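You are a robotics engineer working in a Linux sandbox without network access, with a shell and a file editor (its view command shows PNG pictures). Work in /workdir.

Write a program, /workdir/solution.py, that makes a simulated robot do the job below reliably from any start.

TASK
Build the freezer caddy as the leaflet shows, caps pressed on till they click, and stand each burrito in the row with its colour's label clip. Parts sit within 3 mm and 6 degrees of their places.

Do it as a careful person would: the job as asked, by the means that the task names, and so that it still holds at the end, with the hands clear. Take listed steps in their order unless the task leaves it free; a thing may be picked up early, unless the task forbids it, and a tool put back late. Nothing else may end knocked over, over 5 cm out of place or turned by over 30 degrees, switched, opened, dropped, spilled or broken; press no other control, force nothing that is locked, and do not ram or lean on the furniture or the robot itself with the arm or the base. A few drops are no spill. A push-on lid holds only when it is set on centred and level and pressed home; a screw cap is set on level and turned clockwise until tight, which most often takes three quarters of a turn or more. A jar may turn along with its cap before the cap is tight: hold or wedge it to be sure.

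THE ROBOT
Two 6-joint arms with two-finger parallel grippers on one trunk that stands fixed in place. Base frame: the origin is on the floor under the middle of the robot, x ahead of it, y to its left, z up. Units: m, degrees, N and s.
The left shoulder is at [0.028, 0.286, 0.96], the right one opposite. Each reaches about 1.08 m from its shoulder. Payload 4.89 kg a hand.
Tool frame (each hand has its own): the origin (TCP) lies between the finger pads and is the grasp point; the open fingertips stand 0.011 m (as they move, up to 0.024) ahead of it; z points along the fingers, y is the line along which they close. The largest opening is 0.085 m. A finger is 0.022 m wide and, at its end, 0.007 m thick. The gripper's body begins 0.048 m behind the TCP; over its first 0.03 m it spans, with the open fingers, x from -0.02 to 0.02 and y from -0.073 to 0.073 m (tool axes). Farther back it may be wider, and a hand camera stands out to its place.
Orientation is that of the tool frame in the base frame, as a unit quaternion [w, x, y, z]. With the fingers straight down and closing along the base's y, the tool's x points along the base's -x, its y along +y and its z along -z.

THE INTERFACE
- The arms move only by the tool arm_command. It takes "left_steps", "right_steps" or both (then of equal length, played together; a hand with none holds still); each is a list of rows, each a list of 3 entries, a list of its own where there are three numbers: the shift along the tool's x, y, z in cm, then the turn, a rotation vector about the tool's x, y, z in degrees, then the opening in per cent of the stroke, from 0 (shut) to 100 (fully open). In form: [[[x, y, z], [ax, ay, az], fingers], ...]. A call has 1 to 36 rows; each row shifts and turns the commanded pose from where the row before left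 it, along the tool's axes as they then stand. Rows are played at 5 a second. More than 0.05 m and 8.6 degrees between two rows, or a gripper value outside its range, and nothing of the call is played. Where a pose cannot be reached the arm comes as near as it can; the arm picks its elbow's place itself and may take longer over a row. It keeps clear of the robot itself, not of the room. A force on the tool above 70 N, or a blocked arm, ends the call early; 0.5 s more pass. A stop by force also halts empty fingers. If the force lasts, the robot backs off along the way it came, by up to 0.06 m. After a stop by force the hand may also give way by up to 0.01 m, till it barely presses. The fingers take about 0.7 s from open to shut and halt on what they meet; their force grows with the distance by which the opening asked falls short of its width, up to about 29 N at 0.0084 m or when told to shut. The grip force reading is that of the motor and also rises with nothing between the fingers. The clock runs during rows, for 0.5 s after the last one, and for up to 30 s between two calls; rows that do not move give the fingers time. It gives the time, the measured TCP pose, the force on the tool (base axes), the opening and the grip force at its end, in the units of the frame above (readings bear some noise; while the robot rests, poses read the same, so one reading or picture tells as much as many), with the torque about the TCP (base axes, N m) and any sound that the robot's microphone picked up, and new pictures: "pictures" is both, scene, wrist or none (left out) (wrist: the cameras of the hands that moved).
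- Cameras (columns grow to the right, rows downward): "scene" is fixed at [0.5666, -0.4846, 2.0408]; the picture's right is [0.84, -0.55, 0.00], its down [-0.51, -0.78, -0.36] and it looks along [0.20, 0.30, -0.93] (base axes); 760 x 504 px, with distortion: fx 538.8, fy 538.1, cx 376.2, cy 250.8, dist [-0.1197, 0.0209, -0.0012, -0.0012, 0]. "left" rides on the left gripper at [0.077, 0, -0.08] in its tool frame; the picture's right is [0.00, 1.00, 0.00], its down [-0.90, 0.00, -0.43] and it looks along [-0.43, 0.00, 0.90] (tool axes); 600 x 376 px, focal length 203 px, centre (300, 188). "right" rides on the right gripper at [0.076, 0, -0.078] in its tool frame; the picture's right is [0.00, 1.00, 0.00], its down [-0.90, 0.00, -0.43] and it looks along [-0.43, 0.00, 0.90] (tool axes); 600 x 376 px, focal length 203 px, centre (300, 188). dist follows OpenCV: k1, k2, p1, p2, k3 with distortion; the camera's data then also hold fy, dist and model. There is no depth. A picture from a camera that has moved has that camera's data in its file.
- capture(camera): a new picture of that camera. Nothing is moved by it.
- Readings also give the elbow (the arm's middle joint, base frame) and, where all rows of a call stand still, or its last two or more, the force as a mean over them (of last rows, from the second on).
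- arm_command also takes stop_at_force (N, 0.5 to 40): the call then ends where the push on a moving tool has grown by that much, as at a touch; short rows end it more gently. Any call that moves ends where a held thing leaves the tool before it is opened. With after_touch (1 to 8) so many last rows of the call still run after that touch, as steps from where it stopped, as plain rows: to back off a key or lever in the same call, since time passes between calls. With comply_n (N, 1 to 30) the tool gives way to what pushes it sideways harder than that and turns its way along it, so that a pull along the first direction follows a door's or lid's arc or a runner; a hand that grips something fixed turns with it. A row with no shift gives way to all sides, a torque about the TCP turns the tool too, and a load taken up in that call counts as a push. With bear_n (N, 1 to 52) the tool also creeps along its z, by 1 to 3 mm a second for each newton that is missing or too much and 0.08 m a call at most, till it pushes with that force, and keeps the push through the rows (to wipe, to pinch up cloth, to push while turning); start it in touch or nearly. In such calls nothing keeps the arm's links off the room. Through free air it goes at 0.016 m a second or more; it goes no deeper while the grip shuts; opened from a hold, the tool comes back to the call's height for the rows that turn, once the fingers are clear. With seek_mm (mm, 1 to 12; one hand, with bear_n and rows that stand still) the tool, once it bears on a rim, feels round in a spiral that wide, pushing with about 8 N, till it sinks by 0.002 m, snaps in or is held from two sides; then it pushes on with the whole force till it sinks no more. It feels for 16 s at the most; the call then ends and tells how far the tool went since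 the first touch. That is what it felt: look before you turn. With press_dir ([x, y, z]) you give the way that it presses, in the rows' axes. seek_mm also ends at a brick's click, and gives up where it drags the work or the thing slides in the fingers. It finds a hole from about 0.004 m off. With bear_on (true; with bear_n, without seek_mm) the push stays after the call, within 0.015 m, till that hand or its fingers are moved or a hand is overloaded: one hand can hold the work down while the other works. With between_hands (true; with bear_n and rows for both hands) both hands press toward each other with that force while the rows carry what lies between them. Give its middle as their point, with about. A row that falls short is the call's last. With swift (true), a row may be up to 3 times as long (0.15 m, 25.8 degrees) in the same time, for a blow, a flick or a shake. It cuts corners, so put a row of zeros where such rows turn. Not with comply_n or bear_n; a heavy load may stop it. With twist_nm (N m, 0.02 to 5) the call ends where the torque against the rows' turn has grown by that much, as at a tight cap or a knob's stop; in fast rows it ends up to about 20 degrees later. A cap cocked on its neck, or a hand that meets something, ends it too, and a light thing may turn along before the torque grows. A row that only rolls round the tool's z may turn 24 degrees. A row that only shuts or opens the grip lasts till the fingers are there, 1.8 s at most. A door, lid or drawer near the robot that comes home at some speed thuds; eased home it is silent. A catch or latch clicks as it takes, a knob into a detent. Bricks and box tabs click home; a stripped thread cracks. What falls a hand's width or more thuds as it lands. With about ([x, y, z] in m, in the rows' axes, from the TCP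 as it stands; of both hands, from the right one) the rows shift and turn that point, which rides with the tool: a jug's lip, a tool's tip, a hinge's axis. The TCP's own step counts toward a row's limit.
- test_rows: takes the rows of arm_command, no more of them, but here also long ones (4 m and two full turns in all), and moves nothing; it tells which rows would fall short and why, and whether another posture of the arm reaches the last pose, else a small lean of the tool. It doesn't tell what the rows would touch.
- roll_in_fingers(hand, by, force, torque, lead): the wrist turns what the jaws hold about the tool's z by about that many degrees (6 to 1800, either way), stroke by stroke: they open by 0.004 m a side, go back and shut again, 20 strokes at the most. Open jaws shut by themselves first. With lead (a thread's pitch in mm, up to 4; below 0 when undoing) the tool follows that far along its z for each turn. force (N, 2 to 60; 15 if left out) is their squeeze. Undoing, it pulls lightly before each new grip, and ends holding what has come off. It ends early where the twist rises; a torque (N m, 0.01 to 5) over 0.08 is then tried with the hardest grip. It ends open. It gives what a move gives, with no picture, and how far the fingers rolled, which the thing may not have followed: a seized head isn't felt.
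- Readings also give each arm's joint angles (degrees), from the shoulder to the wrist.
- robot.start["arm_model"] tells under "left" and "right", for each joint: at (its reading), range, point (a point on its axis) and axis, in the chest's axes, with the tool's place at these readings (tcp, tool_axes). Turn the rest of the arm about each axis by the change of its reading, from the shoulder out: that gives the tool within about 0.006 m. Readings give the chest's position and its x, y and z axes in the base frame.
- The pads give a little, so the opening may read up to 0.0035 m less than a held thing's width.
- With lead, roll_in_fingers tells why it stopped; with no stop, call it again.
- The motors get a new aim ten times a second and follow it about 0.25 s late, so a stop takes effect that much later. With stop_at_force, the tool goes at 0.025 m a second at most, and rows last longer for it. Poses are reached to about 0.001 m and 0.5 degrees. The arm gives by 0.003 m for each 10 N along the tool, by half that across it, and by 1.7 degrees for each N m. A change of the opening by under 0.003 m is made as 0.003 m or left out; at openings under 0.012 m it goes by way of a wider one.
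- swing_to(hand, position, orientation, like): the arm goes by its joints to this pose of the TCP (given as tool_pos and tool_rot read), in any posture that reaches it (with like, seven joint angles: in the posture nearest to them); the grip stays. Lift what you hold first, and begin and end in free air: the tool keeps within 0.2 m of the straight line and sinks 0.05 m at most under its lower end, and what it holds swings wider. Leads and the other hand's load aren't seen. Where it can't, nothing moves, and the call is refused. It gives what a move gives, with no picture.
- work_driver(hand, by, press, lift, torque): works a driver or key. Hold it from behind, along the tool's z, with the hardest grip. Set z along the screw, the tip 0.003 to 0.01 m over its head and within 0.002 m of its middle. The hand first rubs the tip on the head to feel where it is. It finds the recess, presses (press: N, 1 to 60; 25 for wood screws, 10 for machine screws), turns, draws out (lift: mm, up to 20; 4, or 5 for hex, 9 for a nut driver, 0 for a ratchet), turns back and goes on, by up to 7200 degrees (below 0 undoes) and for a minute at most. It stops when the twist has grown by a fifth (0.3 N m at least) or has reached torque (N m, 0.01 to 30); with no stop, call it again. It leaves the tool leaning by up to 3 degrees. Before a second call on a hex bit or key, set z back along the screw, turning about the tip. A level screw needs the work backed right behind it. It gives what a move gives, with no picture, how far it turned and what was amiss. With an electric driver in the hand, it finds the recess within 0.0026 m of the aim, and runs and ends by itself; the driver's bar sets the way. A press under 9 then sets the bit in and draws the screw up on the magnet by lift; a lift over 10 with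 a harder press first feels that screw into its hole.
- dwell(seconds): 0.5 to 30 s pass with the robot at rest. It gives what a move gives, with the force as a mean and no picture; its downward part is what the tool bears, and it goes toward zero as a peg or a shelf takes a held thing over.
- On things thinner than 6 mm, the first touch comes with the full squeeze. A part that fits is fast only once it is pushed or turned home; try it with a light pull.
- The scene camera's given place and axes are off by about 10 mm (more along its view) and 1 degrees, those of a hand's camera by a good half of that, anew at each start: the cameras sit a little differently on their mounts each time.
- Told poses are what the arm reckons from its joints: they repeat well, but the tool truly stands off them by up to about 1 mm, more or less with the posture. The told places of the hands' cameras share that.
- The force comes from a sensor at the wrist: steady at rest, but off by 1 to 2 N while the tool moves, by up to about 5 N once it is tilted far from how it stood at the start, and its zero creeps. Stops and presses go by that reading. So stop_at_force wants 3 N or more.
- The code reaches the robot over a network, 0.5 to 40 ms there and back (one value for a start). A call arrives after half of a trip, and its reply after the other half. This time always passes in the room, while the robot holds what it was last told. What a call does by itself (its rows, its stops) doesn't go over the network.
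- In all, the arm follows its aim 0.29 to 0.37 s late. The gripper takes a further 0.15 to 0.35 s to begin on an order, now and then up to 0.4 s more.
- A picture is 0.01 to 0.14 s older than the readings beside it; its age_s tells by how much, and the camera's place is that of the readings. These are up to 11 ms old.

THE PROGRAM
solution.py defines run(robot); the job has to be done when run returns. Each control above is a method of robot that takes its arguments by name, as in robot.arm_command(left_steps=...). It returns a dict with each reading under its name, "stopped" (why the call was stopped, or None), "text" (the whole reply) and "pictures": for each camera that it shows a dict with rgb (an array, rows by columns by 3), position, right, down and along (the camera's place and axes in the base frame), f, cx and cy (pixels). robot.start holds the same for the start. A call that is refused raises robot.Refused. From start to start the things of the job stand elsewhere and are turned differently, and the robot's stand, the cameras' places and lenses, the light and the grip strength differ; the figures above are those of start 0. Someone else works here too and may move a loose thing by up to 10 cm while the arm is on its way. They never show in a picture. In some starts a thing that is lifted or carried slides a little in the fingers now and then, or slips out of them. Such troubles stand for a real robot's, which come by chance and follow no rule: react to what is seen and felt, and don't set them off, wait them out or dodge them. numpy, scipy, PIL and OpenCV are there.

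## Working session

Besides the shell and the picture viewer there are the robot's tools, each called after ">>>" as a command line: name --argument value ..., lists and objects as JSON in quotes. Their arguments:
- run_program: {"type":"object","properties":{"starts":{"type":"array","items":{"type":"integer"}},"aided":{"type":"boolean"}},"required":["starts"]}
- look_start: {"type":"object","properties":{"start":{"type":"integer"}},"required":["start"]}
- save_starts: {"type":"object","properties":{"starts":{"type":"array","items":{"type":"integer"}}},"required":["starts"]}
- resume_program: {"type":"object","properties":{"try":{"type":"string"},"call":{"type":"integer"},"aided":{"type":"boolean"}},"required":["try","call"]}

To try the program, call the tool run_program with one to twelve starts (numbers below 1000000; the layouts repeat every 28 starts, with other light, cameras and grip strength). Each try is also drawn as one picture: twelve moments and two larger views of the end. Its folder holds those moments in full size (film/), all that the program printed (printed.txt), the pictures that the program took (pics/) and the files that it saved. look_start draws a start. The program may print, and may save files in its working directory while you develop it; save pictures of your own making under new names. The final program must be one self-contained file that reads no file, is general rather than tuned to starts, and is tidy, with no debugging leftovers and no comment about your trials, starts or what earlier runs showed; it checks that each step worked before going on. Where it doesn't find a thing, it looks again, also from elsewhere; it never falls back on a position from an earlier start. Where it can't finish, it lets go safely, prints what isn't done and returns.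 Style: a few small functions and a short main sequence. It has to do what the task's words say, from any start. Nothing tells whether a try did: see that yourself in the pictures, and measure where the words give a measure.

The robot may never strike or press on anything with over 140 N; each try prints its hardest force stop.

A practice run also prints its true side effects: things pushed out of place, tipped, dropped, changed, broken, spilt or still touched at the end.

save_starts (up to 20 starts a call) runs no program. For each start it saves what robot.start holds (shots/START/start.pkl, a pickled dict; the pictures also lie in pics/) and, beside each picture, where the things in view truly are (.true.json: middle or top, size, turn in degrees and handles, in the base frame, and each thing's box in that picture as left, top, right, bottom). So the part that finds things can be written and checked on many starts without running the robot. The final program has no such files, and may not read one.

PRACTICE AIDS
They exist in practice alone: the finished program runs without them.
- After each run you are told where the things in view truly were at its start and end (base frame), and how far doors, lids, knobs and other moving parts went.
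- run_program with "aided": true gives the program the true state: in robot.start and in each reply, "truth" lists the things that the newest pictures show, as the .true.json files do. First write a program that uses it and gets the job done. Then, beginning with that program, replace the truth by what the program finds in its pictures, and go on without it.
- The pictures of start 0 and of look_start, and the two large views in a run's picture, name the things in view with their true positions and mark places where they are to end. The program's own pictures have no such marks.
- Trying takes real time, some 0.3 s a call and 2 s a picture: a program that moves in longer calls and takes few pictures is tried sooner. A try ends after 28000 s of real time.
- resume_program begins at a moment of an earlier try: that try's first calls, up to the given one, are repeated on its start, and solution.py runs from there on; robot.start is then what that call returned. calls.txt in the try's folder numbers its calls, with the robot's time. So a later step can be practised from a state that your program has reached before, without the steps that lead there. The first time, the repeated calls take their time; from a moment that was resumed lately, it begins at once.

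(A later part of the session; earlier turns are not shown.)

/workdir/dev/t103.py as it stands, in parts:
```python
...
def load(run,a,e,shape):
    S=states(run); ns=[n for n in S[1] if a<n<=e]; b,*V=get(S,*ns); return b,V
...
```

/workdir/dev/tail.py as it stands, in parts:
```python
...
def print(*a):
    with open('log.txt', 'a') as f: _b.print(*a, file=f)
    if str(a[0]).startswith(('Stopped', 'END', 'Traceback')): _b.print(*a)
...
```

```bash
cd /workdir && for r in 039_start139 039_start145 039_start146 040_start155 040_start156 040_start157 040_start158; do echo "=== $r"; awk '/^red burrito @/{p=1} p' runs/$r/log.txt | grep -v "lookout\|before grasp" | cut -c1-200; done | head -260
```

```text
=== 039_start139
red burrito @345 t877 (-385 -122 21 up+y yaw 177)  [L c26 t53 r-0 e118 s54 o52 g(-6 36)] [L c16 t37 r0 e63 s40 o52 g(-6 36)]
   gripped 41.5 [0.1 0.3 0.2 0.  0.1 0. ] [ 1.3  1.9 -0.9]
   STOPPED stopped in row 6 (left hand): the held thing left the tool; the commanded pose is now the measured one call 355
TROUBLE something slipped out of the left hand @355
  caddy 0.63 [-21.8  16.9  -0.9  -0.   -0.  -90.7] [7.  4.4 0.9 0.  0.  0.7]
  found again red burrito [0.7  0.63 0.62 0.62]  @389 t1017 (-373 -114 21 up+y yaw -9) 
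  doubted red burrito @401 t1090 (-374 -115 21 up+y yaw -8) 
  found again red burrito [0.62 0.62 0.51 0.51]  @401 t1090 (-374 -115 21 up+y yaw -8) 
red burrito @401 t1090 (-387 -47 21 up+y yaw -179)  [L c23 t45 r0 e84 s-57 o52 g(-7 35)] [L c20 t45 r0 e68 s38 o52 g(-7 35)]
   gripped 41.5 [-0.1 -0.4 -0.4 -0.3  0.  -0.2] [-1.5 -1.1  1.6]
   inspect @416 0.79 0.61 [ 0.5  0.5 -0.8  0.   0.  -0.3] [ 1.3  0.1 -1.2  0.  -0.  -0. ] 
   lowered (0, 0) False  [ 0.   0.1  0.2  0.1 -0.   0. ] [-1.   1.3 -5.3] 41.5
   inspect @423 0.78 0.76 [-0.2  0.4 -0.2  0.   0.   0.2] [-0.9 -0.3 -0.1  1.   0.6  0. ] 
red burrito @424 t1176 (-374 -115 21 up+y yaw -8)  [L c23 t45 r0 e114 s57 o52 g(-7 42)] [L c27 t45 r0 e90 s-8 o52 g(-7 42)]
   gripped 41.5 [ 0.3  0.  -0.  -0.4  0.3  0.1] [ 0.4  0.8 -0.7]
   (reconsidered) False 0.75 0.58
   inspect @438 0.76 0.68 [ 0.6 -0.  -0.1  0.   0.  -0.2] [ 1.2 -0.7 -1.4  3.9 -1.8  0.1] 
   JAMMED (0, 0) True  [-27.2  -3.6 -28.3  -0.5  -0.4   0.2] [ 2.1  2.5 -5.7] 41.5
   inspect @444 0.77 0.71 [-0.1 -0.4 -0.3  0.   0.   0.2] [ 0.1 -0.1  0.1 -0.  -0.1  0. ] 
   lowered (3, 0) False  [ 1.2 -1.3 -1.5 -0.1 -0.2 -0.2] [ 0.3  1.4 -5. ] 41.5
   inspect @453 0.68 0.91 [ 0.5 -0.2  0.6  0.   0.  -0.1] [ 1.1 -2.6  0.1  0.2  0.5  0. ] 
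red burrito @454 t1258 (-373 105 21 up+y yaw -149)  [L c12 t30 r0 e32 s-41 o52 g(-9 33)] [L c29 t60 r0 e104 s-9 o52 g(-9 33)]
   gripped 41.5 [ 0.3  0.4 -0.2 -0.1  0.   0. ] [-1.7 -1.3  2.5]
   inspect @467 0.64 0.71 [ 0.2 -0.1 -0.2  0.   0.   0.1] [ 1.  -0.1 -0.1 -0.   0.1  0. ] 
   lowered (0, 0) True  [-0.6 -0.8  1.   0.  -0.1 -0.1] [ 0.1  1.1 -4.6] 41.5
   inspect @476 0.65 0.88 [ 0.3  0.7 -0.3  0.   0.  -0.1] [ 1.6 -0.5 -0.6  1.9  0.7 -0.1] 
green burrito @477 t1315 (412 -111 21 up+y yaw -9)  [R c27 t53 r-0 e50 s-45 o52 g(-6 43)] [R c15 t37 r0 e58 s-8 o52 g(-6 43)]
   gripped 41.5 [ 0.5  0.3  0.5 -0.   0.4  0.2] [-0.1 -0.2  0.5]
   inspect @492 0.66 0.64 [-1.8  0.7  0.6  0.   0.   0.2] [-0.5  0.1 -0.4 -0.  -0.1 -0. ] 
   lowered (0, 0) True  [-0.3 -0.5 -0.4  0.   0.2 -0.1] [-0.8 -0.8  0.4] 41.5
   inspect @500 0.7 0.65 [ 0.5 -0.3  0.8  0.   0.   0.3] [ 2.2  0.4  0.5 -0.1  0.2 -0.1] 
green burrito @501 t1380 (402 -33 21 up+y yaw -178)  [R c26 t45 r-0 e59 s102 o52 g(-7 42)] [R c37 t45 r0 e68 s23 o52 g(-7 42)]
   gripped 41.5 [-0.5  0.  -0.1 -0.   0.2 -0.1] [-0.2  0.8 -0.5]
   inspect @512 0.63 0.7 [-0.7 -0.  -0.3  0.   0.   0. ] [-0.7 -0.1 -1.6  0.  -0.2  0. ] 
   lowered (0, 0) False  [ 1.2 -0.5  0.4  0.1  0.1 -0.2] [-0.7 -1.1 -2.6] 41.5
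   inspect @521 0.62 0.61 [ 0.3 -0.3 -0.   0.   0.  -0.1] [ 1.3 -1.2  0.2  1.4 -0.6 -0. ] 
MOVE green burrito @522 t1435 (407 180 21 up+y yaw -17)  to @522 t1435 (400 120 21 up-x yaw -60)  [R c973 t54 r15 e17 s-115 o82 g(-10 41)] [R c38 t53 r-0 e55 s-134 o52 g(-10 41)] [R c40 t60 r-0 e57 s-
   gripped 47.9 [ 0.9  0.7 -0.9 -0.1 -0.1 -0. ] [-3.1 -2.3  1.6]
   left at 0.93 [  0.   -5.4 -11.6  -6.4  -0.    0. ] 
green burrito @536 t1498 (390 127 21 up-x yaw -54)  [R c36 t60 r-0 e51 s-130 o52 g(-5 44)] [R c23 t30 r0 e52 s46 o52 g(-5 44)]
   gripped 41.5 [ 0.5  0.5  0.1 -0.  -0.1 -0.4] [-1.8 -1.4 -0.8]
   inspect @548 0.61 0.86 [-0.9  0.3 -0.3  0.   0.  -0. ] [-0.6 -0.1 -1.  -0.1  0.3  0. ] 
   lowered (0, 0) False  [ 0.8  0.1  0.5 -0.   0.1 -0.1] [-0.4 -0.9 -2.4] 41.5
   inspect @557 0.58 0.83 [ 0.2 -0.4  0.2  0.   0.  -0. ] [ 1.1 -1.8 -0.   0.4  1.5 -0. ] 
END calls 561 time 1565.5 cpu 225 MB 524 longest 29
=== 039_start145
red burrito @450 t1332 (-392 -137 21 up+y yaw -4)  [L c27 t53 r0 e122 s63 o52 g(-6 36)] [L c16 t37 r0 e50 s44 o52 g(-6 36)]
   gripped 41.5 [ 0.1 -0.1 -0.2  0.1  0.   0.2] [-0.5  1.6  1.1]
   (reconsidered) False 0.75 0.51
   inspect @462 0.74 0.59 [-1.2  0.3  0.4  0.   0.  -0.1] [ 1.6  0.6 -1.9  1.6 -2.5  0.3] 
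   lowered (0, 0) False  [-0.6  2.  -2.2  0.   0.4  0.2] [ 0.2 -0.3 -1.5] 41.5
   inspect @471 0.74 0.68 [ 0.2  0.3 -0.5  0.   0.   0.1] [-3.8  0.1  0.2  2.1  0.   0. ] 
red burrito @472 t1398 (-392 -61 21 up+y yaw -179)  [L c14 t30 r0 e83 s-59 o52 g(-9 40)] [L c37 t60 r0 e89 s-3 o52 g(-9 40)]
   gripped 41.5 [-0.3  0.2 -0.1 -0.4  0.1 -0.2] [-2.2  0.8  1.3]
   inspect @485 0.71 0.71 [ 0.6  0.4  0.2  0.   0.  -0.2] [ 3.4 -0.  -0.8 -0.  -0.2  0. ] 
   lowered (0, 0) False  [ 0.1  0.3  1.3 -0.3  0.1 -0.2] [-0.9 -0.8 -0.9] 41.5
   inspect @492 0.7 0.92 [ 0.6  0.4 -0.2  0.   0.   0.1] [ 2.3  0.9 -0.6  2.2  1.6 -0. ] 
red burrito @493 t1456 (-297 100 21 up+y yaw -139)  [L c12 t30 r0 e95 s-36 o52 g(9 33)] [L c35 t60 r0 e88 s129 o52 g(9 33)]
   gripped 41.5 [-0.2  0.   0.3  0.2 -0.1 -0.2] [-1.4 -0.4  0.9]
   inspect @503 0.72 0.6 [-0.1 -1.5 -0.3  0.   0.   0.3] [ 0.4  0.2  0.9 -0.1 -0.1  0. ] 
   lowered (0, 0) True  [ 1.5 -0.2  0.1 -0.2 -0.1 -0.1] [-0.8  1.   2.9] 41.5
   inspect @510 0.69 0.62 [ 0.1  0.5 -0.2  0.   0.  -0.2] [-1.1  1.8 -0.1  0.2 -0.8  0. ] 
green burrito @511 t1503 (398 -130 21 up+y yaw -4)  [R c26 t53 r-0 e32 s-36 o52 g(-6 43)] [R c15 t37 r0 e69 s10 o52 g(-6 43)]
   gripped 41.5 [-0.5 -0.  -0.3 -0.2  0.   0.2] [ 0.6 -0.4  0.3]
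   inspect @525 0.62 0.76 [ 0.2 -0.6  0.   0.   0.   0.1] [-0.4  0.1 -1.4 -0.  -0.1  0. ] 
   lowered (0, 0) True  [-0.2 -0.1  0.2  0.  -0.2 -0.1] [ 1.7 -0.1 -0.4] 41.5
   inspect @534 0.67 0.75 [ 0.1 -0.3 -0.1  0.   0.  -0.2] [ 0.8  0.   0.3 -2.   0.1 -0. ] 
green burrito @535 t1569 (397 -54 21 up+y yaw 1)  [R c26 t45 r0 e64 s108 o52 g(-7 42)] [R c36 t45 r0 e75 s27 o52 g(-7 42)]
   gripped 41.5 [ 0.5 -0.5 -0.3 -0.2 -0.2  0.4] [ 0.3 -2.4  1.9]
   (reconsidered) False 0.64 0.41
   inspect @548 0.64 0.72 [ 0.2 -0.1 -0.3  0.   0.   0.1] [ 5.7 -0.2 -2.2 -0.5 -7.3 -2. ] 
   lowered (0, 0) False  [-0.9 -0.2  1.6 -0.2  0.1  0.1] [ 1.4 -0.2 -2.8] 41.5
   inspect @556 0.67 0.72 [-0.6  0.   0.1  0.   0.  -0.2] [0.7 0.4 0.2 0.8 0.7 0. ] 
green burrito @557 t1629 (383 40 21 up+y yaw -30)  [R c33 t60 r-0 e31 s-71 o52 g(-5 44)] [R c21 t30 r0 e53 s-45 o52 g(-5 44)]
   gripped 41.5 [-0.7 -0.2  0.1 -0.  -0.1  0. ] [ 0.7 -0.8 -0.7]
   inspect @568 0.75 0.77 [-0.  -0.3  0.4  0.   0.   0.4] [-0.7 -0.1 -1.8  0.  -0.1 -0. ] 
   lowered (0, 0) False  [-0.2  0.3 -0.6  0.3  0.2  0.3] [ 1.8 -1.4 -2. ] 41.5
   (reconsidered) False 0.73 0.89
   inspect @577 0.73 0.97 [ 0.9  0.7 -0.3  0.   0.  -0.2] [-1.4  0.8  0.2 -0.1  1.5 -0.1] 
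END calls 581 time 1704.7 cpu 246 MB 672 longest 26
=== 039_start146
red burrito @351 t879 (-396 -49 21 up+y yaw -179)  [L c27 t53 r-0 e114 s72 o52 g(-6 36)] [L c16 t37 r0 e51 s44 o52 g(-6 36)]
   gripped 41.6 [-0.4  0.2  0.   0.2  0.  -0.3] [-1.4 -0.6  0.8]
   (reconsidered) False 0.8 0.4
   inspect @363 0.79 0.64 [-0.   0.7  1.3  0.   0.  -0.1] [ 3.9  0.4 -1.5  2.  -5.6  0.6] 
   lowered (0, 0) True  [-1.   0.8  1.2 -0.2 -0.5 -0. ] [ 0.  -0.8  0.4] 41.6
   inspect @372 0.81 0.83 [ 0.5  0.6 -0.   0.   0.   0.1] [-0.1  0.2  0.   2.5  2.7  0.1] 
red burrito @373 t943 (-372 -112 21 up+y yaw -169)  [L c23 t45 r0 e75 s-36 o52 g(-7 42)] [L c27 t45 r0 e82 s-5 o52 g(-7 42)]
   gripped 41.6 [-0.3 -0.2 -0.   0.3  0.   0. ] [-1.4  1.9 -0.1]
   inspect @383 0.77 0.73 [-0.  -0.3 -0.5  0.   0.   0. ] [ 0.1  0.1 -1.4  0.1  0.2  0. ] 
   lowered (0, 0) False  [-0.8  0.1  0.3 -0.1 -0.1 -0.2] [-0.1 -1.  -1.6] 41.6
   inspect @392 0.72 0.86 [ 0.6 -0.2 -0.2  0.   0.   0.1] [ 2.1  0.3 -0.   1.2  0.8  0. ] 
red burrito @393 t1000 (-348 212 21 up+y yaw -22)  [L c14 t30 r0 e30 s67 o52 g(-9 33)] [L c29 t60 r0 e98 s-6 o52 g(-9 33)]
   SHORT [  0.7   0.2 -35.5   0.2  -0.2  -0.1] [ 16.  59.  32.  11. -28.  68.] [ 17.  60.  26.  11. -28.  67.] [-0.5  0.3  0.4]
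TROUBLE the left arm did not arrive: stopped in row 11 (left hand): the force on the tool changed by as much as was asked; the commanded pose now lies on the row's line, as far along as the tool got @
  caddy 0.73 [-23.6  14.4  -0.9   0.    0.  -89.1] [-0.6 -5.8  0.9  0.   0.  -0.9]
red burrito @431 t1116 (-349 203 21 up+y yaw -11)  [L c27 t53 r0 e49 s66 o52 g(-6 36)] [L c14 t37 r0 e86 s-8 o52 g(-6 36)]
   gripped 41.6 [-0.1 -1.1  0.8  0.1 -0.2 -0.5] [-1.5  0.   0.5]
   (reconsidered) False 0.75 0.54
   inspect @446 0.76 0.69 [-0.2  0.1  0.4  0.   0.  -0.2] [-2.8  0.6 -1.9  1.8 -2.2  1.1] 
   lowered (0, 0) True  [-0.9  1.8  0.6  0.1 -0.4  0.2] [ 0.4 -0.6  0.7] 41.6
   inspect @453 0.72 0.83 [ 0.4 -0.1  0.2  0.   0.   0. ] [ 0.3  0.9 -0.1  1.   1.2  0. ] 
green burrito @454 t1193 (394 -124 21 up+y yaw -4)  [R c26 t53 r-0 e32 s-36 o52 g(-6 43)] [R c20 t37 r0 e69 s-5 o52 g(-6 43)]
   gripped 42.1 [-0.1 -0.2 -0.  -0.2 -0.3 -0. ] [-0.4 -2.8 -1.9]
   inspect @466 0.76 0.58 [-0.7  0.8 -1.5  0.   0.   0.2] [-0.5 -0.  -0.9  0.  -0.1 -0. ] 
   lowered (0, 0) True  [ 0.   0.2  0.4  0.4 -0.1 -0. ] [-0.1 -0.4 -0.9] 41.6
   inspect @474 0.75 0.7 [ 1.1 -0.4  0.   0.   0.   0.1] [ 1.   1.   0.8 -0.1  0.3  0. ] 
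green burrito @475 t1255 (394 -47 21 up+y yaw -179)  [R c26 t45 r-0 e65 s109 o52 g(-7 42)] [R c36 t45 r0 e76 s27 o52 g(-7 42)]
   gripped 41.6 [ 0.3 -0.4  0.2  0.2 -0.2 -0.3] [-1.   2.  -0.4]
   inspect @488 0.72 0.68 [-0.6  0.1  0.3  0.   0.   0.1] [-0.1 -0.1 -0.6  0.   0.1  0. ] 
   lowered (0, 0) False  [-0.6 -0.1  0.1  0.3 -0.1  0.1] [-1.1 -1.3 -2.9] 41.6
   inspect @497 0.68 0.63 [-0.2  0.1 -0.3  0.   0.  -0.1] [ 1.2 -0.6  0.3  1.  -0.3 -0. ] 
MOVE green burrito @498 t1313 (420 132 21 up+y yaw -3)  to @498 t1313 (400 80 21 up+x yaw -60)  [R c449 t33 r15 e21 s-55 o72 g(14 36)] [R c19 t30 r0 e43 s58 o52 g(14 36)] [R c36 t60 r-0 e62 s-129 o52 
   gripped 46.0 [-0.9  1.  -1.9 -0.1  0.   0.1] [-1.5  2.2  1.9]
   STOPPED stopped in row 6 (right hand): the held thing left the tool; the commanded pose is now the measured one call 508
TROUBLE something slipped out of the right hand @508
  caddy 0.76 [-16.7 -48.7  -0.8   0.    0.  -45.9] [-0.5 -5.6  0.8  0.   0.  -0.9]
  found again green burrito [0.76 0.7  0.69 0.69]  @544 t1483 (423 133 21 up+y yaw -153) 
  doubted green burrito @563 t1582 (423 133 21 up+y yaw -153) 
  found again green burrito [0.7  0.7  0.66 0.65]  @563 t1582 (423 133 21 up+y yaw -153) 
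green burrito @563 t1582 (423 133 21 up+y yaw -153)  [R c39 t53 r-0 e34 s144 o52 g(-6 43)] [R c31 t37 r0 e66 s49 o52 g(-6 43)]
   gripped 41.6 [ 0.7 -0.3  0.  -0.1  0.1  0.1] [-0.6  1.8 -1.1]
   (reconsidered) False 0.73 0.1
   inspect @577 0.73 0.86 [-0.7  0.2 -0.1  0.   0.   0.2] [ 34.7   1.2   0.4   0.3 -22.8  -0.8] 
   lowered (0, 0) False  [ 0.7 -0.1  1.   0.1 -0.2 -0.1] [-0.7 -0.9 -2.2] 42.4
   inspect @584 0.72 0.91 [ 0.3 -0.  -0.6  0.   0.  -0.1] [-1.1 -0.7  0.1 -1.6 -0.7 -0. ] 
END calls 588 time 1668.8 cpu 241 MB 592 longest 34
=== 040_start155
red burrito @376 t930 (-374 124 21 up+y yaw -26)  [L c26 t53 r0 e52 s45 o52 g(-6 36)] [L c16 t37 r0 e50 s45 o52 g(-6 36)]
   gripped 41.6 [ 0.1  0.5  0.1 -0.   0.2  0.1] [ 1.4  1.4 -0.1]
   (reconsidered) False 0.81 0.5
   inspect @387 0.77 0.62 [-0.3  0.5 -0.2  0.   0.   0. ] [ 3.   2.1 -3.2 -0.4  0.4 -0.6] 
   lowered (0, 0) True  [ 0.7  0.4  2.4 -0.2 -0.1  0. ] [-0.6 -0.7 -1.2] 41.6
   inspect @396 0.77 0.75 [-0.1  0.3  0.3  0.   0.  -0.1] [-0.9  0.1  0.2  1.2 -1.6  0. ] 
red burrito @397 t989 (-389 -43 21 up+y yaw -179)  [L c14 t30 r0 e83 s-58 o52 g(-9 40)] [L c37 t60 r0 e89 s-3 o52 g(-9 40)]
   gripped 41.6 [-0.1  0.3 -0.5 -0.1 -0.  -0.2] [ 0.  -0.9  0.4]
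   inspect @407 0.72 0.72 [-0.9 -0.9  0.4  0.   0.   0.4] [ 0.5  0.  -1.1 -0.   0.1 -0. ] 
   lowered (0, 0) False  [-0.1 -0.4  1.3 -0.  -0.2 -0.1] [ 0.4  0.1 -4.6] 41.6
   inspect @414 0.71 0.81 [ 1.2  0.7 -0.1  0.   0.  -0.3] [ 0.1  0.7 -0.3  2.5  1.8 -0. ] 
red burrito @415 t1042 (-389 -119 21 up+y yaw -4)  [L c27 t53 r0 e122 s63 o52 g(-6 36)] [L c14 t37 r0 e86 s-7 o52 g(-6 36)]
   gripped 42.0 [ 0.4 -0.4 -0.3  0.1  0.1 -0.2] [ 1.3  1.2 -1. ]
   inspect @429 0.76 0.65 [-0.1 -0.9 -0.2  0.   0.  -0. ] [ 0.2 -0.  -1.3  0.  -0.2  0. ] 
   lowered (0, 0) True  [ 0.   1.   0.2 -0.4 -0.1  0.2] [ 0.3 -0.4 -0.8] 41.6
   inspect @436 0.72 0.91 [ 0.2  0.6 -0.1  0.   0.   0. ] [-0.2  0.1 -0.  -0.5  0.7 -0. ] 
green burrito @437 t1098 (409 -122 21 up+y yaw -6)  [R c26 t53 r-0 e35 s-37 o52 g(-6 43)] [R c17 t37 r0 e69 s-4 o52 g(-6 43)]
   gripped 42.0 [-0.5  0.3 -0.3  0.1 -0.   0. ] [ 0.3  1.8 -0.2]
   (reconsidered) False 0.76 0.55
   inspect @451 0.72 0.63 [0.8 0.4 1.  0.  0.  0.2] [-3.1 -0.8 -1.  -2.  -1.3 -0.2] 
   lowered (0, 0) True  [ 0.2 -1.5  0.2  0.1 -0.3 -0.2] [-2.6  2.  -1.4] 42.0
   inspect @459 0.77 0.72 [ 0.1 -0.6 -0.3  0.   0.  -0.2] [ 1.3 -0.9  0.5 -0.6  0.5 -0.1] 
green burrito @460 t1158 (401 -43 21 up+y yaw 1)  [R c26 t45 r0 e65 s108 o52 g(-7 42)] [R c37 t45 r0 e70 s44 o52 g(-7 42)]
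   gripped 41.6 [ 0.1  0.4 -0.3 -0.1  0.3  0.1] [-3.4 -0.4  1.5]
   inspect @472 0.73 0.8 [-0.4  0.1 -0.2  0.   0.  -0. ] [ 0.3 -0.2 -0.4 -0.  -0.2 -0. ] 
   lowered (0, 0) False  [ 0.6 -0.4  1.2  0.2 -0.   0.1] [-1.9  2.7 -3.6] 41.6
   inspect @479 0.73 0.7 [ 0.1 -0.  -0.   0.   0.   0.2] [ 0.6 -0.1  0.2  0.5  0.  -0. ] 
green burrito @480 t1212 (379 157 21 up+y yaw -145)  [R c36 t45 r-0 e33 s147 o52 g(-7 42)] [R c37 t45 r0 e70 s49 o52 g(-7 42)]
   gripped 41.6 [ 0.2 -0.1 -0.4 -0.2 -0.1 -0.2] [-4.8  0.6 -1. ]
   inspect @493 0.73 0.83 [-0.5 -0.1  0.3  0.   0.  -0.1] [-0.4 -0.1 -0.8 -0.  -0.1 -0. ] 
   lowered (0, 0) False  [ 1.1  0.1  0.5 -0.  -0.3  0.3] [-1.2  2.6 -3.9] 41.6
   inspect @502 0.7 0.91 [-0.1  0.1  0.2  0.   0.   0.1] [ 0.9 -0.4  0.1  0.5 -0.5  0. ] 
END calls 505 time 1280.5 cpu 133 MB 548 longest 26
=== 040_start156
red burrito @359 t920 (-393 -53 21 up+y yaw -179)  [L c22 t45 r0 e66 s-48 o52 g(-7 35)] [L c20 t45 r0 e40 s42 o52 g(-7 35)]
   gripped 41.5 [ 0.  -0.1  0.3  0.1  0.1  0.1] [-1.6  0.7  1.9]
   (reconsidered) False 0.82 0.59
   inspect @370 0.82 0.72 [ 0.3  0.7  0.4  0.   0.  -0.2] [ 3.2  0.2 -1.6 -0.6 -1.3 -0.8] 
   lowered (0, 0) False  [ 0.9  0.4 -2.1 -0.5  0.1 -0.3] [-1.9 -0.6 -1.3] 41.5
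   inspect @377 0.8 0.85 [-0.2  0.4 -0.2  0.   0.   0.2] [-3.4  1.3 -0.1  1.  -1.5 -0.1] 
red burrito @378 t977 (-397 -127 21 up+y yaw -173)  [L c14 t30 r0 e82 s-48 o52 g(-9 40)] [L c39 t60 r0 e80 s-3 o52 g(-9 40)]
   gripped 41.5 [-0.2 -0.2 -0.3 -0.1 -0.5 -0.2] [-1.   0.6  1.6]
   inspect @391 0.78 0.78 [ 0.3 -0.2  0.   0.   0.  -0.2] [ 0.5  0.2 -1.1 -0.   0.4  0. ] 
   lowered (0, 0) False  [-2.3 -0.3  0.7 -0.2 -0.1 -0. ] [-0.8  0.  -4.3] 41.5
   inspect @400 0.79 0.78 [ 0.6  0.1 -0.2  0.   0.   0.2] [ 2.4  0.2 -0.3  1.4  1.  -0. ] 
red burrito @401 t1035 (-414 135 21 up+y yaw -178)  [L c28 t53 r-0 e77 s83 o52 g(-6 36)] [L c14 t37 r0 e77 s-7 o52 g(-6 36)]
   gripped 41.5 [ 0.2  0.1 -0.1 -0.1  0.  -0. ] [ 0.9  1.5 -2.4]
   inspect @411 0.79 0.58 [-0.3 -0.4  0.2  0.   0.   0. ] [ 1.2  0.  -0.5  0.  -0.2  0. ] 
   lowered (0, 0) True  [-0.2 -0.2 -0.9  0.2  0.1  0.1] [-0.2 -0.5 -0.2] 41.5
   inspect @418 0.76 0.84 [ 0.2 -0.1 -0.3  0.   0.   0. ] [ 1.6  0.  -0.3  1.1  1.9  0. ] 
green burrito @419 t1084 (398 -53 21 up+y yaw 1)  [R c26 t45 r0 e57 s112 o52 g(-7 42)] [R c29 t45 r0 e71 s-2 o52 g(-7 42)]
   gripped 41.5 [ 0.3  0.4 -0.2 -0.1 -0.1 -0. ] [ 1.2  1.1 -1.1]
   inspect @433 0.79 0.67 [-0.3  0.7  1.1  0.   0.  -0.2] [-1.4  0.  -3.2  0.  -0.1  0. ] 
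   lowered (0, 0) False  [ 0.  -0.2 -0.2  0.2  0.1  0. ] [1.3 2.5 0. ] 41.5
   inspect @442 0.78 0.75 [ 0.6 -0.5  0.2  0.   0.   0.1] [2.  0.6 0.4 1.7 0.  0.1] 
green burrito @443 t1145 (398 -129 21 up+y yaw -4)  [R c31 t45 r0 e72 s107 o52 g(-7 42)] [R c37 t45 r0 e65 s46 o52 g(-7 42)]
   gripped 41.5 [ 0.2  0.2 -0.4 -0.2  0.1  0.2] [1.7 1.2 1.7]
   (reconsidered) False 0.75 0.7
   inspect @454 0.74 0.86 [-0.6 -0.   0.1  0.   0.  -0.1] [-0.8 -0.4 -0.9 -2.2 -0.2 -1.1] 
   lowered (0, 0) False  [ 0.1 -1.2  0.4  0.2 -0.1  0.5] [-0.1  0.8  1.1] 41.5
   inspect @463 0.74 0.73 [0.3 0.5 0.1 0.  0.  0.1] [ 1.6  1.2  0.1 -1.3  1.  -0. ] 
MOVE green burrito @464 t1202 (364 102 21 up+y yaw -5)  to @464 t1202 (400 0 21 up+x yaw -60)  [R c450 t33 r15 e20 s-58 o72 g(14 36)] [R c19 t30 r0 e53 s63 o52 g(14 36)] [R c35 t60 r-0 e69 s-121 o52 g
   gripped 46.5 [-0.3  0.8 -1.9  0.  -0.1 -0.1] [0.9 3.1 2.8]
   left at 0.69 [-0.  -6.9 -4.6 -5.  -0.   0. ] 
green burrito @477 t1265 (404 7 21 up+x yaw -65)  [R c36 t60 r-0 e71 s-130 o52 g(-5 44)] [R c21 t30 r0 e48 s-42 o52 g(-5 44)]
   gripped 41.5 [-0.7  0.1 -0.4  0.1  0.2  0. ] [0.5 1.3 3.8]
   inspect @487 0.73 0.66 [-0.6 -0.2 -0.3  0.   0.   0.2] [-1.3  0.1 -1.   0.1 -0.  -0. ] 
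   lowered (0, 0) False  [ 0.4 -0.6 -1.7  0.2 -0.1 -0.1] [ 1.3  1.6 -2.4] 41.5
   inspect @496 0.74 0.95 [ 0.5  0.3 -0.2  0.   0.  -0.3] [-0.2  0.7  0.   0.8  1.5 -0. ] 
END calls 500 time 1333.4 cpu 153 MB 535 longest 29
=== 040_start157
red burrito @338 t838 (-388 -126 21 up+y yaw 177)  [L c26 t53 r-0 e119 s46 o52 g(-6 36)] [L c15 t37 r0 e75 s39 o52 g(-6 36)]
   gripped 41.6 [ 0.3  0.  -0.2  0.   0.3 -0.1] [-0.3 -0.2 -2.3]
   inspect @350 0.86 0.65 [ 0.8  0.3  0.   0.   0.  -0.3] [ 1.8 -0.2 -0.6 -0.  -0.  -0. ] 
   lowered (0, 0) True  [-0.  -0.3  0.3 -0.  -0.2 -0.1] [ 1.2 -0.4  0.4] 41.6
   inspect @359 0.83 0.84 [-0.6  0.2  0.4  0.   0.   0.1] [-0.4 -0.8  0.2  0.6  0.6  0. ] 
red burrito @360 t902 (-369 88 21 up+y yaw -170)  [L c23 t45 r0 e56 s-53 o52 g(-7 42)] [L c27 t45 r0 e99 s-10 o52 g(-7 42)]
   gripped 41.6 [-0.2 -0.6  0.3  0.1  0.   0. ] [ 1.8 -0.8 -0.2]
   inspect @374 0.82 0.76 [ 0.4 -0.4 -0.5  0.   0.   0. ] [ 0.3 -0.  -0.6  0.1  0.2  0. ] 
   lowered (0, 0) False  [ 0.5  0.2  0.9  0.   0.2 -0.1] [-0.5  0.8 -2.6] 41.6
   inspect @383 0.75 0.85 [0.1 0.2 0.2 0.  0.  0.1] [-0.2  1.8 -0.   0.8  0.4  0. ] 
red burrito @384 t962 (-389 -51 21 up+y yaw -178)  [L c26 t53 r-0 e112 s56 o52 g(-6 36)] [L c15 t37 r0 e100 s-31 o52 g(-6 36)]
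   gripped 41.6 [ 0.1 -0.2  0.6 -0.4 -0.1 -0. ] [-0.1  0.1 -2.3]
   inspect @398 0.81 0.75 [-0.1 -0.1 -0.1  0.   0.   0.3] [-0.6 -0.1 -1.   0.   0.1 -0. ] 
   lowered (0, 0) True  [-0.5 -0.1  0.7 -0.3  0.2 -0. ] [ 0.5 -0.2 -0.8] 41.6
   inspect @407 0.78 0.86 [ 0.7 -0.2  0.2  0.   0.  -0.2] [ 1.4  0.2 -0.1  0.7  0.2 -0. ] 
green burrito @408 t1023 (402 -113 21 up+y yaw -3)  [R c31 t60 r-0 e52 s-36 o52 g(-5 44)] [R c11 t30 r0 e54 s3 o52 g(-5 44)]
   gripped 42.0 [ 0.3  0.1 -0.9  0.1  0.1  0.3] [-1.7 -1.   0.6]
   inspect @423 0.8 0.6 [ 0.2  0.5 -0.8  0.   0.   0.3] [-1.2  0.1 -1.3 -0.  -0.   0. ] 
   lowered (0, 0) True  [ 0.  -0.6 -1.3  0.2 -0.2  0.2] [ 0.2 -1.3  0.1] 41.6
   inspect @432 0.79 0.72 [-0.4 -0.3 -0.4  0.   0.  -0.1] [ 2.9 -2.8  0.2 -0.7  3.   0.1] 
green burrito @433 t1087 (400 -37 21 up+y yaw -178)  [R c26 t45 r-0 e65 s98 o52 g(-7 42)] [R c38 t45 r0 e68 s35 o52 g(-7 42)]
   gripped 41.6 [-0.5 -0.4 -0.1 -0.1 -0.2 -0.4] [ 2.5  0.5 -0.8]
   inspect @446 0.77 0.83 [ 0.3 -0.8  0.9  0.   0.  -0.2] [ 0.7 -0.1 -1.5 -0.  -0.1  0. ] 
   lowered (0, 0) False  [-0.4  0.  -0.6  0.1 -0.2  0.1] [-1.9 -1.7 -1.6] 41.6
   inspect @455 0.79 0.72 [-0.5  0.1 -0.1  0.   0.   0. ] [-0.4 -0.4  0.3  0.3 -0.5 -0. ] 
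green burrito @456 t1144 (373 87 21 up+y yaw -8)  [R c58 t47 r15 e24 s-60 o52 g(-12 47)] [R c39 t45 r0 e75 s24 o52 g(-12 47)]
   gripped 44.8 [ 0.8  0.   0.1 -0.2 -0.1 -0. ] [-1.7 -0.6  0.2]
   inspect @468 0.72 0.83 [ 0.1 -0.1 -0.2  0.   0.   0.1] [ 1.5 -0.2 -1.3 -0.1 -0.2 -0. ] 
   lowered (0, 0) False  [ 0.6  0.9  0.6  0.  -0.   0.2] [-1.3 -1.4 -2. ] 43.2
   inspect @477 0.72 0.83 [ 0.1 -0.  -0.1  0.   0.   0.1] [ 0.6 -0.8  0.7 -1.4  0.  -0. ] 
END calls 480 time 1212.0 cpu 129 MB 514 longest 26
=== 040_start158
red burrito @359 t935 (-374 -93 21 up+y yaw 174)  [L c22 t45 r0 e84 s-51 o52 g(-7 35)] [L c20 t45 r0 e50 s45 o52 g(-7 35)]
   gripped 41.6 [ 0.3 -0.6  0.4 -0.2 -0.4 -0.3] [-1.2 -0.3 -0.8]
   inspect @373 0.86 0.74 [-0.3  0.6 -0.2  0.   0.  -0. ] [ 0.5  0.1 -0.4  0.  -0.1  0. ] 
   lowered (0, 0) True  [ 0.4  0.   0.6 -0.1 -0.3 -0. ] [-0.7 -0.2 -0.9] 41.6
   inspect @382 0.82 0.77 [0.2 0.6 0.1 0.  0.  0. ] [-1.8 -0.   0.   0.4  0.8  0. ] 
red burrito @383 t998 (-394 -19 21 up+y yaw 177)  [L c14 t30 r0 e80 s-63 o52 g(-9 40)] [L c37 t60 r0 e87 s-2 o52 g(-9 40)]
   gripped 41.6 [ 0.  -0.1 -0.1  0.3  0.2  0.2] [-1.3 -0.4 -0.6]
   inspect @396 0.81 0.76 [ 0.4 -1.1  0.6  0.   0.   0.2] [ 1.1  0.  -0.7 -0.   0.1  0. ] 
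   lowered (0, 0) False  [ 0.3  0.   1.8 -0.1  0.1 -0.3] [-0.4 -0.2 -2.6] 41.6
   inspect @403 0.77 0.75 [-0.1  0.3 -0.5  0.   0.  -0.2] [ 1.   0.4 -0.1  1.6  1.7 -0. ] 
red burrito @404 t1056 (-314 175 21 up+y yaw -29)  [L c24 t45 r-0 e47 s-89 o52 g(-7 35)] [L c18 t45 r0 e89 s-5 o52 g(-7 35)]
   gripped 41.6 [ 0.2  0.3  0.4 -0.   0.2 -0.1] [-1.2 -0.6 -1.2]
   inspect @416 0.77 0.72 [-0.4 -0.3 -0.   0.   0.   0.1] [ 0.2  0.2  0.4  0.   0.1 -0. ] 
   lowered (0, 0) True  [-0.2 -0.9  0.1  0.4  0.1 -0.1] [ 0.4 -0.4 -0.3] 41.6
   inspect @423 0.74 0.87 [ 1.1  0.7 -0.4  0.   0.  -0.1] [ 0.6 -0.5  0.1  0.8  0.  -0. ] 
green burrito @424 t1110 (394 -64 21 up+y yaw -2)  [R c26 t45 r0 e52 s105 o52 g(-7 42)] [R c28 t45 r0 e66 s-1 o52 g(-7 42)]
   gripped 41.6 [-0.3 -0.4 -0.2  0.1  0.1  0.1] [ 2.2  1.3 -3.5]
   inspect @436 0.75 0.66 [-0.9 -0.1 -0.   0.   0.   0.3] [-0.5 -0.  -1.1  0.1 -0.1  0. ] 
   lowered (0, 0) False  [ 0.3  0.   0.5  0.  -0.2 -0.2] [-1.   1.1 -1.7] 41.6
   inspect @445 0.76 0.78 [ 0.2 -0.5  0.   0.   0.  -0.3] [ 2.3  0.5  0.2  1.8 -0.1  0.1] 
green burrito @446 t1168 (410 -140 21 up+y yaw -8)  [R c32 t45 r0 e67 s101 o52 g(-7 42)] [R c37 t45 r0 e58 s47 o52 g(-7 42)]
   gripped 41.6 [-0.3  0.1 -0.3  0.2  0.1  0.2] [ 2.9  1.  -2.3]
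   inspect @457 0.76 0.78 [-0.7  0.1  0.4  0.   0.  -0.1] [ 0.1 -0.1 -0.7 -0.1 -0.   0. ] 
   lowered (0, 0) False  [-0.4 -0.1  0.  -0.1 -0.3  0.4] [-1.8 -0.2  0. ] 41.6
   inspect @466 0.77 0.65 [-0.2 -0.6 -0.   0.   0.   0.2] [ 1.8  0.3  0.3 -0.3  1.1 -0. ] 
green burrito @467 t1224 (374 68 21 up+y yaw -166)  [R c39 t45 r-0 e17 s124 o52 g(-7 42)] [R c37 t45 r0 e65 s34 o52 g(-7 42)]
   gripped 41.6 [-0.2  0.1 -0.3  0.1  0.  -0.1] [ 1.8  1.1 -2.3]
   inspect @477 0.69 0.72 [0.3 0.1 0.3 0.  0.  0.1] [ 0.4 -0.1 -1.1 -0.1 -0.1 -0. ] 
```

```bash
cd /workdir && cat src/c_arm.py | sed -n 85,170p; cat src/e_plan.py | sed -n 1,130p
```

```text
        """The posture with the shoulder turned back until the tool is this high."""
        while self.links(posture)[2][2, 3] < height and posture[1] > -30:
            posture = posture - [0, 1, 0, 0, 0, 0]
        return posture

    def arc(self, postures):
        """Tool poses, a row apart, along a path that is straight in the joints."""
        poses = []
        for a, b in zip(postures, postures[1:]):
            change = abs(b - a)
            count = int(max(change[:3].sum() / 3.5, norm(change[3:]) / 6.5 + change[0] / 8)) + 1
            shares = [0.3, *range(1, count), count - 0.3, count] if change.any() else []
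            poses += [self.links(a + (b - a) * share / count)[2] for share in shares]
        return poses

    def skim(self, track, goal, free):
        """Yields the lowest route along a track on the counter that is free for a sagging load, if there is one."""
        start, end = self.posture(self.pose), self.posture(goal)
        run = np.r_[0, np.cumsum(norm(np.diff(track, axis=0), axis=1) + 0.01)]
        floor, poses, heights = min(self.pose[2, 3], goal[2, 3] - self.sag), [], []
        for share in np.linspace(0, 1, int(max(run[-1] / 22, norm(end - start) / 8)) + 2):
            pose = self.links(start + (end - start) * share)[2]
            pose[:3, 3] = *(np.interp(share * run[-1], run, line) for line in np.transpose(track)), 0
            clear = (z for z in floor + np.arange(0, 250, 12) if free(self.drawn_in(shift(z=z) @ pose)))
            heights.append(self.sag + next(clear, np.inf))
            poses.append(pose)
        heights[0], heights[-1] = self.pose[2, 3], goal[2, 3]
        heights = maximum_filter1d(heights, 3)
        if np.isfinite(heights).all():
            poses = [self.drawn_in(shift(z=z) @ pose) for z, pose in zip(heights, poses)]
            if all(map(self.reaches, poses)):
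                yield poses + [goal]

    def play(self, rows, **options):
        self.heard = ""
        for first in range(0, len(rows), 36):
            try:
                self.read(self.robot.arm_command(**{self.name + "_steps": rows[first:first + 36]}, **options))
            except self.robot.Refused as refusal:
                raise Trouble(f"a move was refused: {refusal}")
            if self.stopped and "left the tool" in self.stopped:
                raise Trouble(f"something slipped out of the {self.name} hand")
            if self.stopped:
                return

    def follow(self, poses, step=45, rest=1, **options):
        """Move through these poses in straight lines."""
        rows, here, percent = [], self.pose, self.opening / OPEN * 100
        for goal in poses:
            way = offset(here, goal)
            count = int(max(norm(way[:3]) / step, norm(way[3:]) / 8.3)) + 1
            for i in range(count):
                stride = turn(*way[3:] * i / count)[:3, :3].T @ way[:3] / count
                rows.append([list(stride / 10), list(way[3:] / count), percent])
            here = goal
        self.play(rows + [[[0, 0, 0], [0, 0, 0], percent]] * rest, **options)

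    def move(self, poses, step=45, **options):
        """Follow poses through free air."""
        self.follow(poses, step, **options)
        if self.stopped or not within(self.pose, poses[-1], 5, 3):
            print("   SHORT", offset(poses[-1], self.pose).round(1), self.posture(poses[-1]).round(), self.posture(self.pose).round(), self.force)  #DBG
            raise Trouble(f"the {self.name} arm did not arrive: {self.stopped or 'it fell short'}")

    def settle(self, pose):
        """Move to a pose nearby, as exactly as the arm can."""
        for _ in range(3):
            if not within(self.pose, pose, 0.6, 0.35):
                self.follow([pose], step=20)

    def grip(self, opening):
        if opening != self.opening:
            self.opening = opening
            self.play([[[0, 0, 0], [0, 0, 0], opening / OPEN * 100]])

    def still_holds(self):
        self.play([[[0, 0, 0], [0, 0, 0], 0]] * 5)
        return self.gap > self.grasp.width - 3


# ---------------------------------------------------------------- planning

# pose is the part's, turned to suit the grasp; the empty hand comes from or goes to away, the full one to above
Hold = namedtuple("Hold", "cost arm grasp pose tool away above brush", defaults=[0])
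# the arm presses a part at tool and makes the motions; poses are all those that the part is to pass, also later on
Haul = namedtuple("Haul", "arm tool motions poses")
FAIR = 160  # the cost of taking and leaving a part beyond which it is better grasped anew on the way


def total_cost(holds):
    return sum(hold.cost for hold in holds)


def carried(hold, motion):
    """The hold for a part that has made this motion."""
    return hold._replace(**{key: motion @ getattr(hold, key) for key in ("pose", "tool", "away", "above")})


def headroom(shape, pose, obstacles, margin):
    """How far a part has to rise from this pose to be clear of everything."""
    return next((lift for lift in range(10, 150, 5)
                 if clearance([Thing(shape, shift(z=lift) @ pose)], obstacles) >= margin), 150)


def room(arm, tool, gap, obstacles):
    """The arm's clearance in a pose; its larger parts are known less exactly than the fingers."""
    hand, *links = arm.body(arm.posture(tool), gap)
    return min(clearance([hand], obstacles), clearance(links, obstacles) - 5)


def stances(shape, pose, arm, grasp, lift, drops=(0,), skews=(0,), steep=True):
    """The ways in which an arm reaches a part with one grasp, the easiest first."""
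    found = []
    for level in (pose @ twin @ grasp.pose for twin in shape.twins):
        if level[2, 2] > -0.1 or steep and (level[2, 2] > -0.45 or abs(level[2, 1]) > max(0.2, shape.rounding / 36)):
            continue
        for drop, skew in product(drops, skews):
            tool = shift(z=drop) @ turned(level @ shift(z=15), turn(z=skew)) @ shift(z=-15)
            above = shift(z=lift - drop) @ tool
            away = next(filter(arm.reaches, (tool @ shift(z=-back) for back in (80, 60, 40))), None)
            if away is not None and arm.reaches(above) and arm.reaches(tool):
                cost = grasp.cost + max(arm.strain(tool), arm.strain(above)) + drop + skew ** 2
                found.append(Hold(cost, arm, grasp._replace(opening=min(grasp.opening + abs(skew), OPEN)),
                                  tool @ inv(grasp.pose), tool, away, above))
    return sorted(found, key=lambda hold: hold.cost)


def roomy(holds, obstacles):
    """The best of these holds among those that touch nothing on the way in and out."""
    best = None
    for hold in holds:
        if best and hold.cost >= best.cost:
            break
        poses = [(hold.tool @ nudge(offset(hold.tool, hold.away) * i / 3), hold.grasp.opening) for i in range(4)]
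        poses += [(shift(z=lift) @ hold.tool, hold.grasp.width)
                  for lift in np.linspace(hold.grasp.graze, (hold.above - hold.tool)[2, 3], 3)]
        least = 40
        for tool, gap in poses:
            least = min(least, room(hold.arm, tool, gap, obstacles) + hold.brush) if least > 1 else least
        cost = hold.cost + 3 * max(5 - least, 0)
        if least > 1 and (not best or cost < best.cost):
            best = hold._replace(cost=cost)
    return best


def pickups(part, arms, obstacles, skews=(0,), stride=1):
    """For each arm and grasp, the holds in which it reaches a part. A part in hand has just the one."""
    arm = part.holder
    if arm:
        grasp = arm.grasp._replace(pose=inv(part.local))
        return [(grasp, [Hold(0, arm, grasp, part.pose, arm.pose, arm.pose, arm.pose)])]
    lift = headroom(part.shape, part.pose, obstacles, 5)
    skews, steep = ((0,), False) if part.askew else (skews, True)
    return [(grasp, [hold._replace(brush=part.brush)
                     for hold in stances(part.shape, part.pose, arm, grasp, lift, skews=skews, steep=steep)])
            for arm, grasp in product(arms, part.shape.grasps[::stride])]


def feasible(takes, obstacles):
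    """For each of these takes that has room, its best hold."""
    return filter(None, (roomy(holds, obstacles) for _, holds in takes))


def direct(shape, takes, goal, obstacles, drops=(0,)):
    """The best two holds with one grasp: one of the takes, and one for leaving the part at goal."""
    hover = headroom(shape, goal, obstacles, 15)
    choices = [(holds, stances(shape, goal, holds[0].arm, grasp, hover, drops)) for grasp, holds in takes if holds]
    best, least = None, np.inf
    for takes, leaves in sorted(filter(all, choices), key=lambda pair: pair[0][0].cost + pair[1][0].cost):
        if takes[0].cost + leaves[0].cost >= least:
            break
        take = roomy(takes, obstacles)
        leave = take and roomy(leaves, obstacles)
        if leave and take.cost + leave.cost < least:
            best, least = (take, leave), take.cost + leave.cost
    return best


def meeting(shape, grasps, places, obstacles):
    """The easiest holds in which two hands share a part in the air, with these grasps, at one of these places."""
    across = sum(arm.side * placed(grasp.pose, np.array([0, 0, -200])) for arm, grasp in grasps.items())
    along = sum(grasp.pose[:3, 2] for grasp in grasps.values()) + 0.01
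    facing = turn(*Rotation.align_vectors([[0, 1, 0], [0, 0, -1]], [across, along])[0].as_rotvec(degrees=True))
    pairs = []
    for place, pitch, yaw in product(places, (0, -25, 25, -50), (0, 20, -20)):
        pose = shift(*place) @ turn(z=yaw) @ turn(y=pitch) @ facing
        holds = [Hold(arm.strain(pose @ grasp.pose) + place[2] / 4, arm, grasp, pose, pose @ grasp.pose,
                      pose @ grasp.pose @ shift(z=-70), pose @ grasp.pose) for arm, grasp in grasps.items()]
        if all(hold.arm.reaches(tool) for hold in holds for tool in (hold.tool, hold.away)):
            pairs.append(holds)
    for holds in sorted(pairs, key=total_cost)[:40]:
        first, second = (hold.arm.body(hold.arm.posture(hold.tool), hold.grasp.opening) for hold in holds)
        if (clearance(first + second + [Thing(shape, holds[0].pose)], obstacles) > 20
                and min(clearance(first[1:], second), clearance(second[1:], first)) > 15):
            return holds


def relay(shape, takes, goal, arms, places, obstacles):
    """Three holds: one of the takes, one for giving the part, one for receiving it in a grasp that suits its goal."""
    hover = headroom(shape, goal, obstacles, 15)
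    leaves = filter(None, (roomy(stances(shape, goal, arm, grasp, hover, shape.drops), obstacles)
                           for arm, grasp in product(arms, shape.grasps)))
    pairs = [pair for pair in product(takes, leaves) if pair[0].arm is not pair[1].arm]
    hand = lambda grasp, twin: [Thing(piece, twin @ grasp.pose) for piece in (fingers(grasp.opening), FITTINGS, PALM)]
    apart = ((take, leave, twin) for take, leave in sorted(pairs, key=total_cost)
             for twin in shape.twins if clearance(hand(take.grasp, STILL), hand(leave.grasp, twin)) > 8)
    for take, leave, twin in islice(apart, 40):
        holds = meeting(shape, {take.arm: take.grasp, leave.arm: leave.grasp._replace(pose=twin @ leave.grasp.pose)},
```

```bash
cd /workdir && ls start0/pics shots | head -40; ls shots/0 shots/0/pics 2>/dev/null; python - <<'EOF'
import json,glob
f=sorted(glob.glob('/workdir/shots/*/pics/*scene*.true.json'))[0]
d=json.load(open(f)); print(f); print(json.dumps(d)[:2500])
EOF
```

```text
shots:
0
1
10
11
12
13
14
15
16
17
18
19
2
20
21
22
23
24
25
26
27
3
4
5
6
7
8
9

start0/pics:
000_left.json
000_left.png
000_right.json
000_right.png
000_scene.json
000_scene.png
shots/0:
pics
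start.pkl

shots/0/pics:
000_left.json
000_left.png
000_left.true.json
000_right.json
000_right.png
000_right.true.json
000_scene.json
000_scene.png
000_scene.true.json
/workdir/shots/0/pics/000_scene.true.json
{"time_s": 0.0, "things": [{"name": "caddy base", "centre": [0.81, -0.026, 0.951], "size": [0.2, 0.144, 0.081], "yaw": -72.0, "tilt": 0, "foot_top_z": [0.91, 0.991], "box": [311, 163, 418, 267]}, {"name": "side panel", "centre": [0.723, 0.182, 0.948], "size": [0.161, 0.004, 0.06], "yaw": -72.0, "tilt": 0, "foot_top_z": [0.918, 0.978], "box": [256, 137, 311, 188]}, {"name": "end panel", "centre": [0.627, 0.152, 0.948], "size": [0.105, 0.004, 0.06], "yaw": -72.0, "tilt": 0, "foot_top_z": [0.918, 0.978], "box": [234, 173, 273, 211]}, {"name": "short divider", "centre": [0.82, -0.267, 0.948], "size": [0.128, 0.004, 0.06], "yaw": -66.0, "tilt": 0, "foot_top_z": [0.918, 0.978], "box": [401, 277, 456, 315]}, {"name": "side panel", "centre": [0.77, 0.198, 0.948], "size": [0.161, 0.004, 0.06], "yaw": -72.0, "tilt": 0, "foot_top_z": [0.918, 0.978], "box": [271, 123, 325, 174]}, {"name": "end panel", "centre": [0.675, 0.167, 0.948], "size": [0.105, 0.004, 0.06], "yaw": -72.0, "tilt": 0, "foot_top_z": [0.918, 0.978], "box": [249, 158, 288, 196]}, {"name": "short divider", "centre": [0.865, -0.246, 0.948], "size": [0.128, 0.004, 0.06], "yaw": -66.0, "tilt": 0, "foot_top_z": [0.918, 0.978], "box": [414, 258, 469, 296]}, {"name": "long divider", "centre": [0.911, -0.225, 0.948], "size": [0.184, 0.004, 0.06], "yaw": -66.0, "tilt": 0, "foot_top_z": [0.918, 0.978], "box": [416, 233, 492, 284]}, {"name": "label clip", "centre": [0.723, -0.158, 0.927], "size": [0.04, 0.01, 0.034], "yaw": 28.0, "tilt": 0, "foot_top_z": [0.91, 0.944], "box": [355, 272, 368, 294]}, {"name": "frozen burrito",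 "centre": [0.58, 0.289, 0.931], "size": [0.042, 0.042, 0.11], "yaw": 14.0, "tilt": 90, "foot_top_z": [0.91, 0.952], "box": [192, 143, 232, 182]}, {"name": "frozen burrito", "centre": [0.646, 0.336, 0.931], "size": [0.042, 0.042, 0.11], "yaw": 19.0, "tilt": 90, "foot_top_z": [0.91, 0.952], "box": [207, 118, 248, 154]}, {"name": "frozen burrito", "centre": [0.74, 0.394, 0.931], "size": [0.042, 0.042, 0.11], "yaw": 41.0, "tilt": 90, "foot_top_z": [0.91, 0.952], "box": [228, 89, 274, 115]}, {"name": "label clip", "centre": [0.723, -0.326, 0.927], "size": [0.04, 0.01, 0.034], "yaw": -66.0, "tilt": 0, "foot_top_z": [0.91, 0.944], "box": [395, 339, 414, 356]}, {"name": "frozen burrito", "centre": [0.82, -0.444, 0.931], "size": [0.042, 0.042, 0.11], "yaw": 19.0, "tilt": 90, "foot_top_z": [0.91, 0.952], "box": [450, 348, 503, 393]}, {"name": "frozen burrito", "centre": [0.887, -0.416, 0.931], "size":
```

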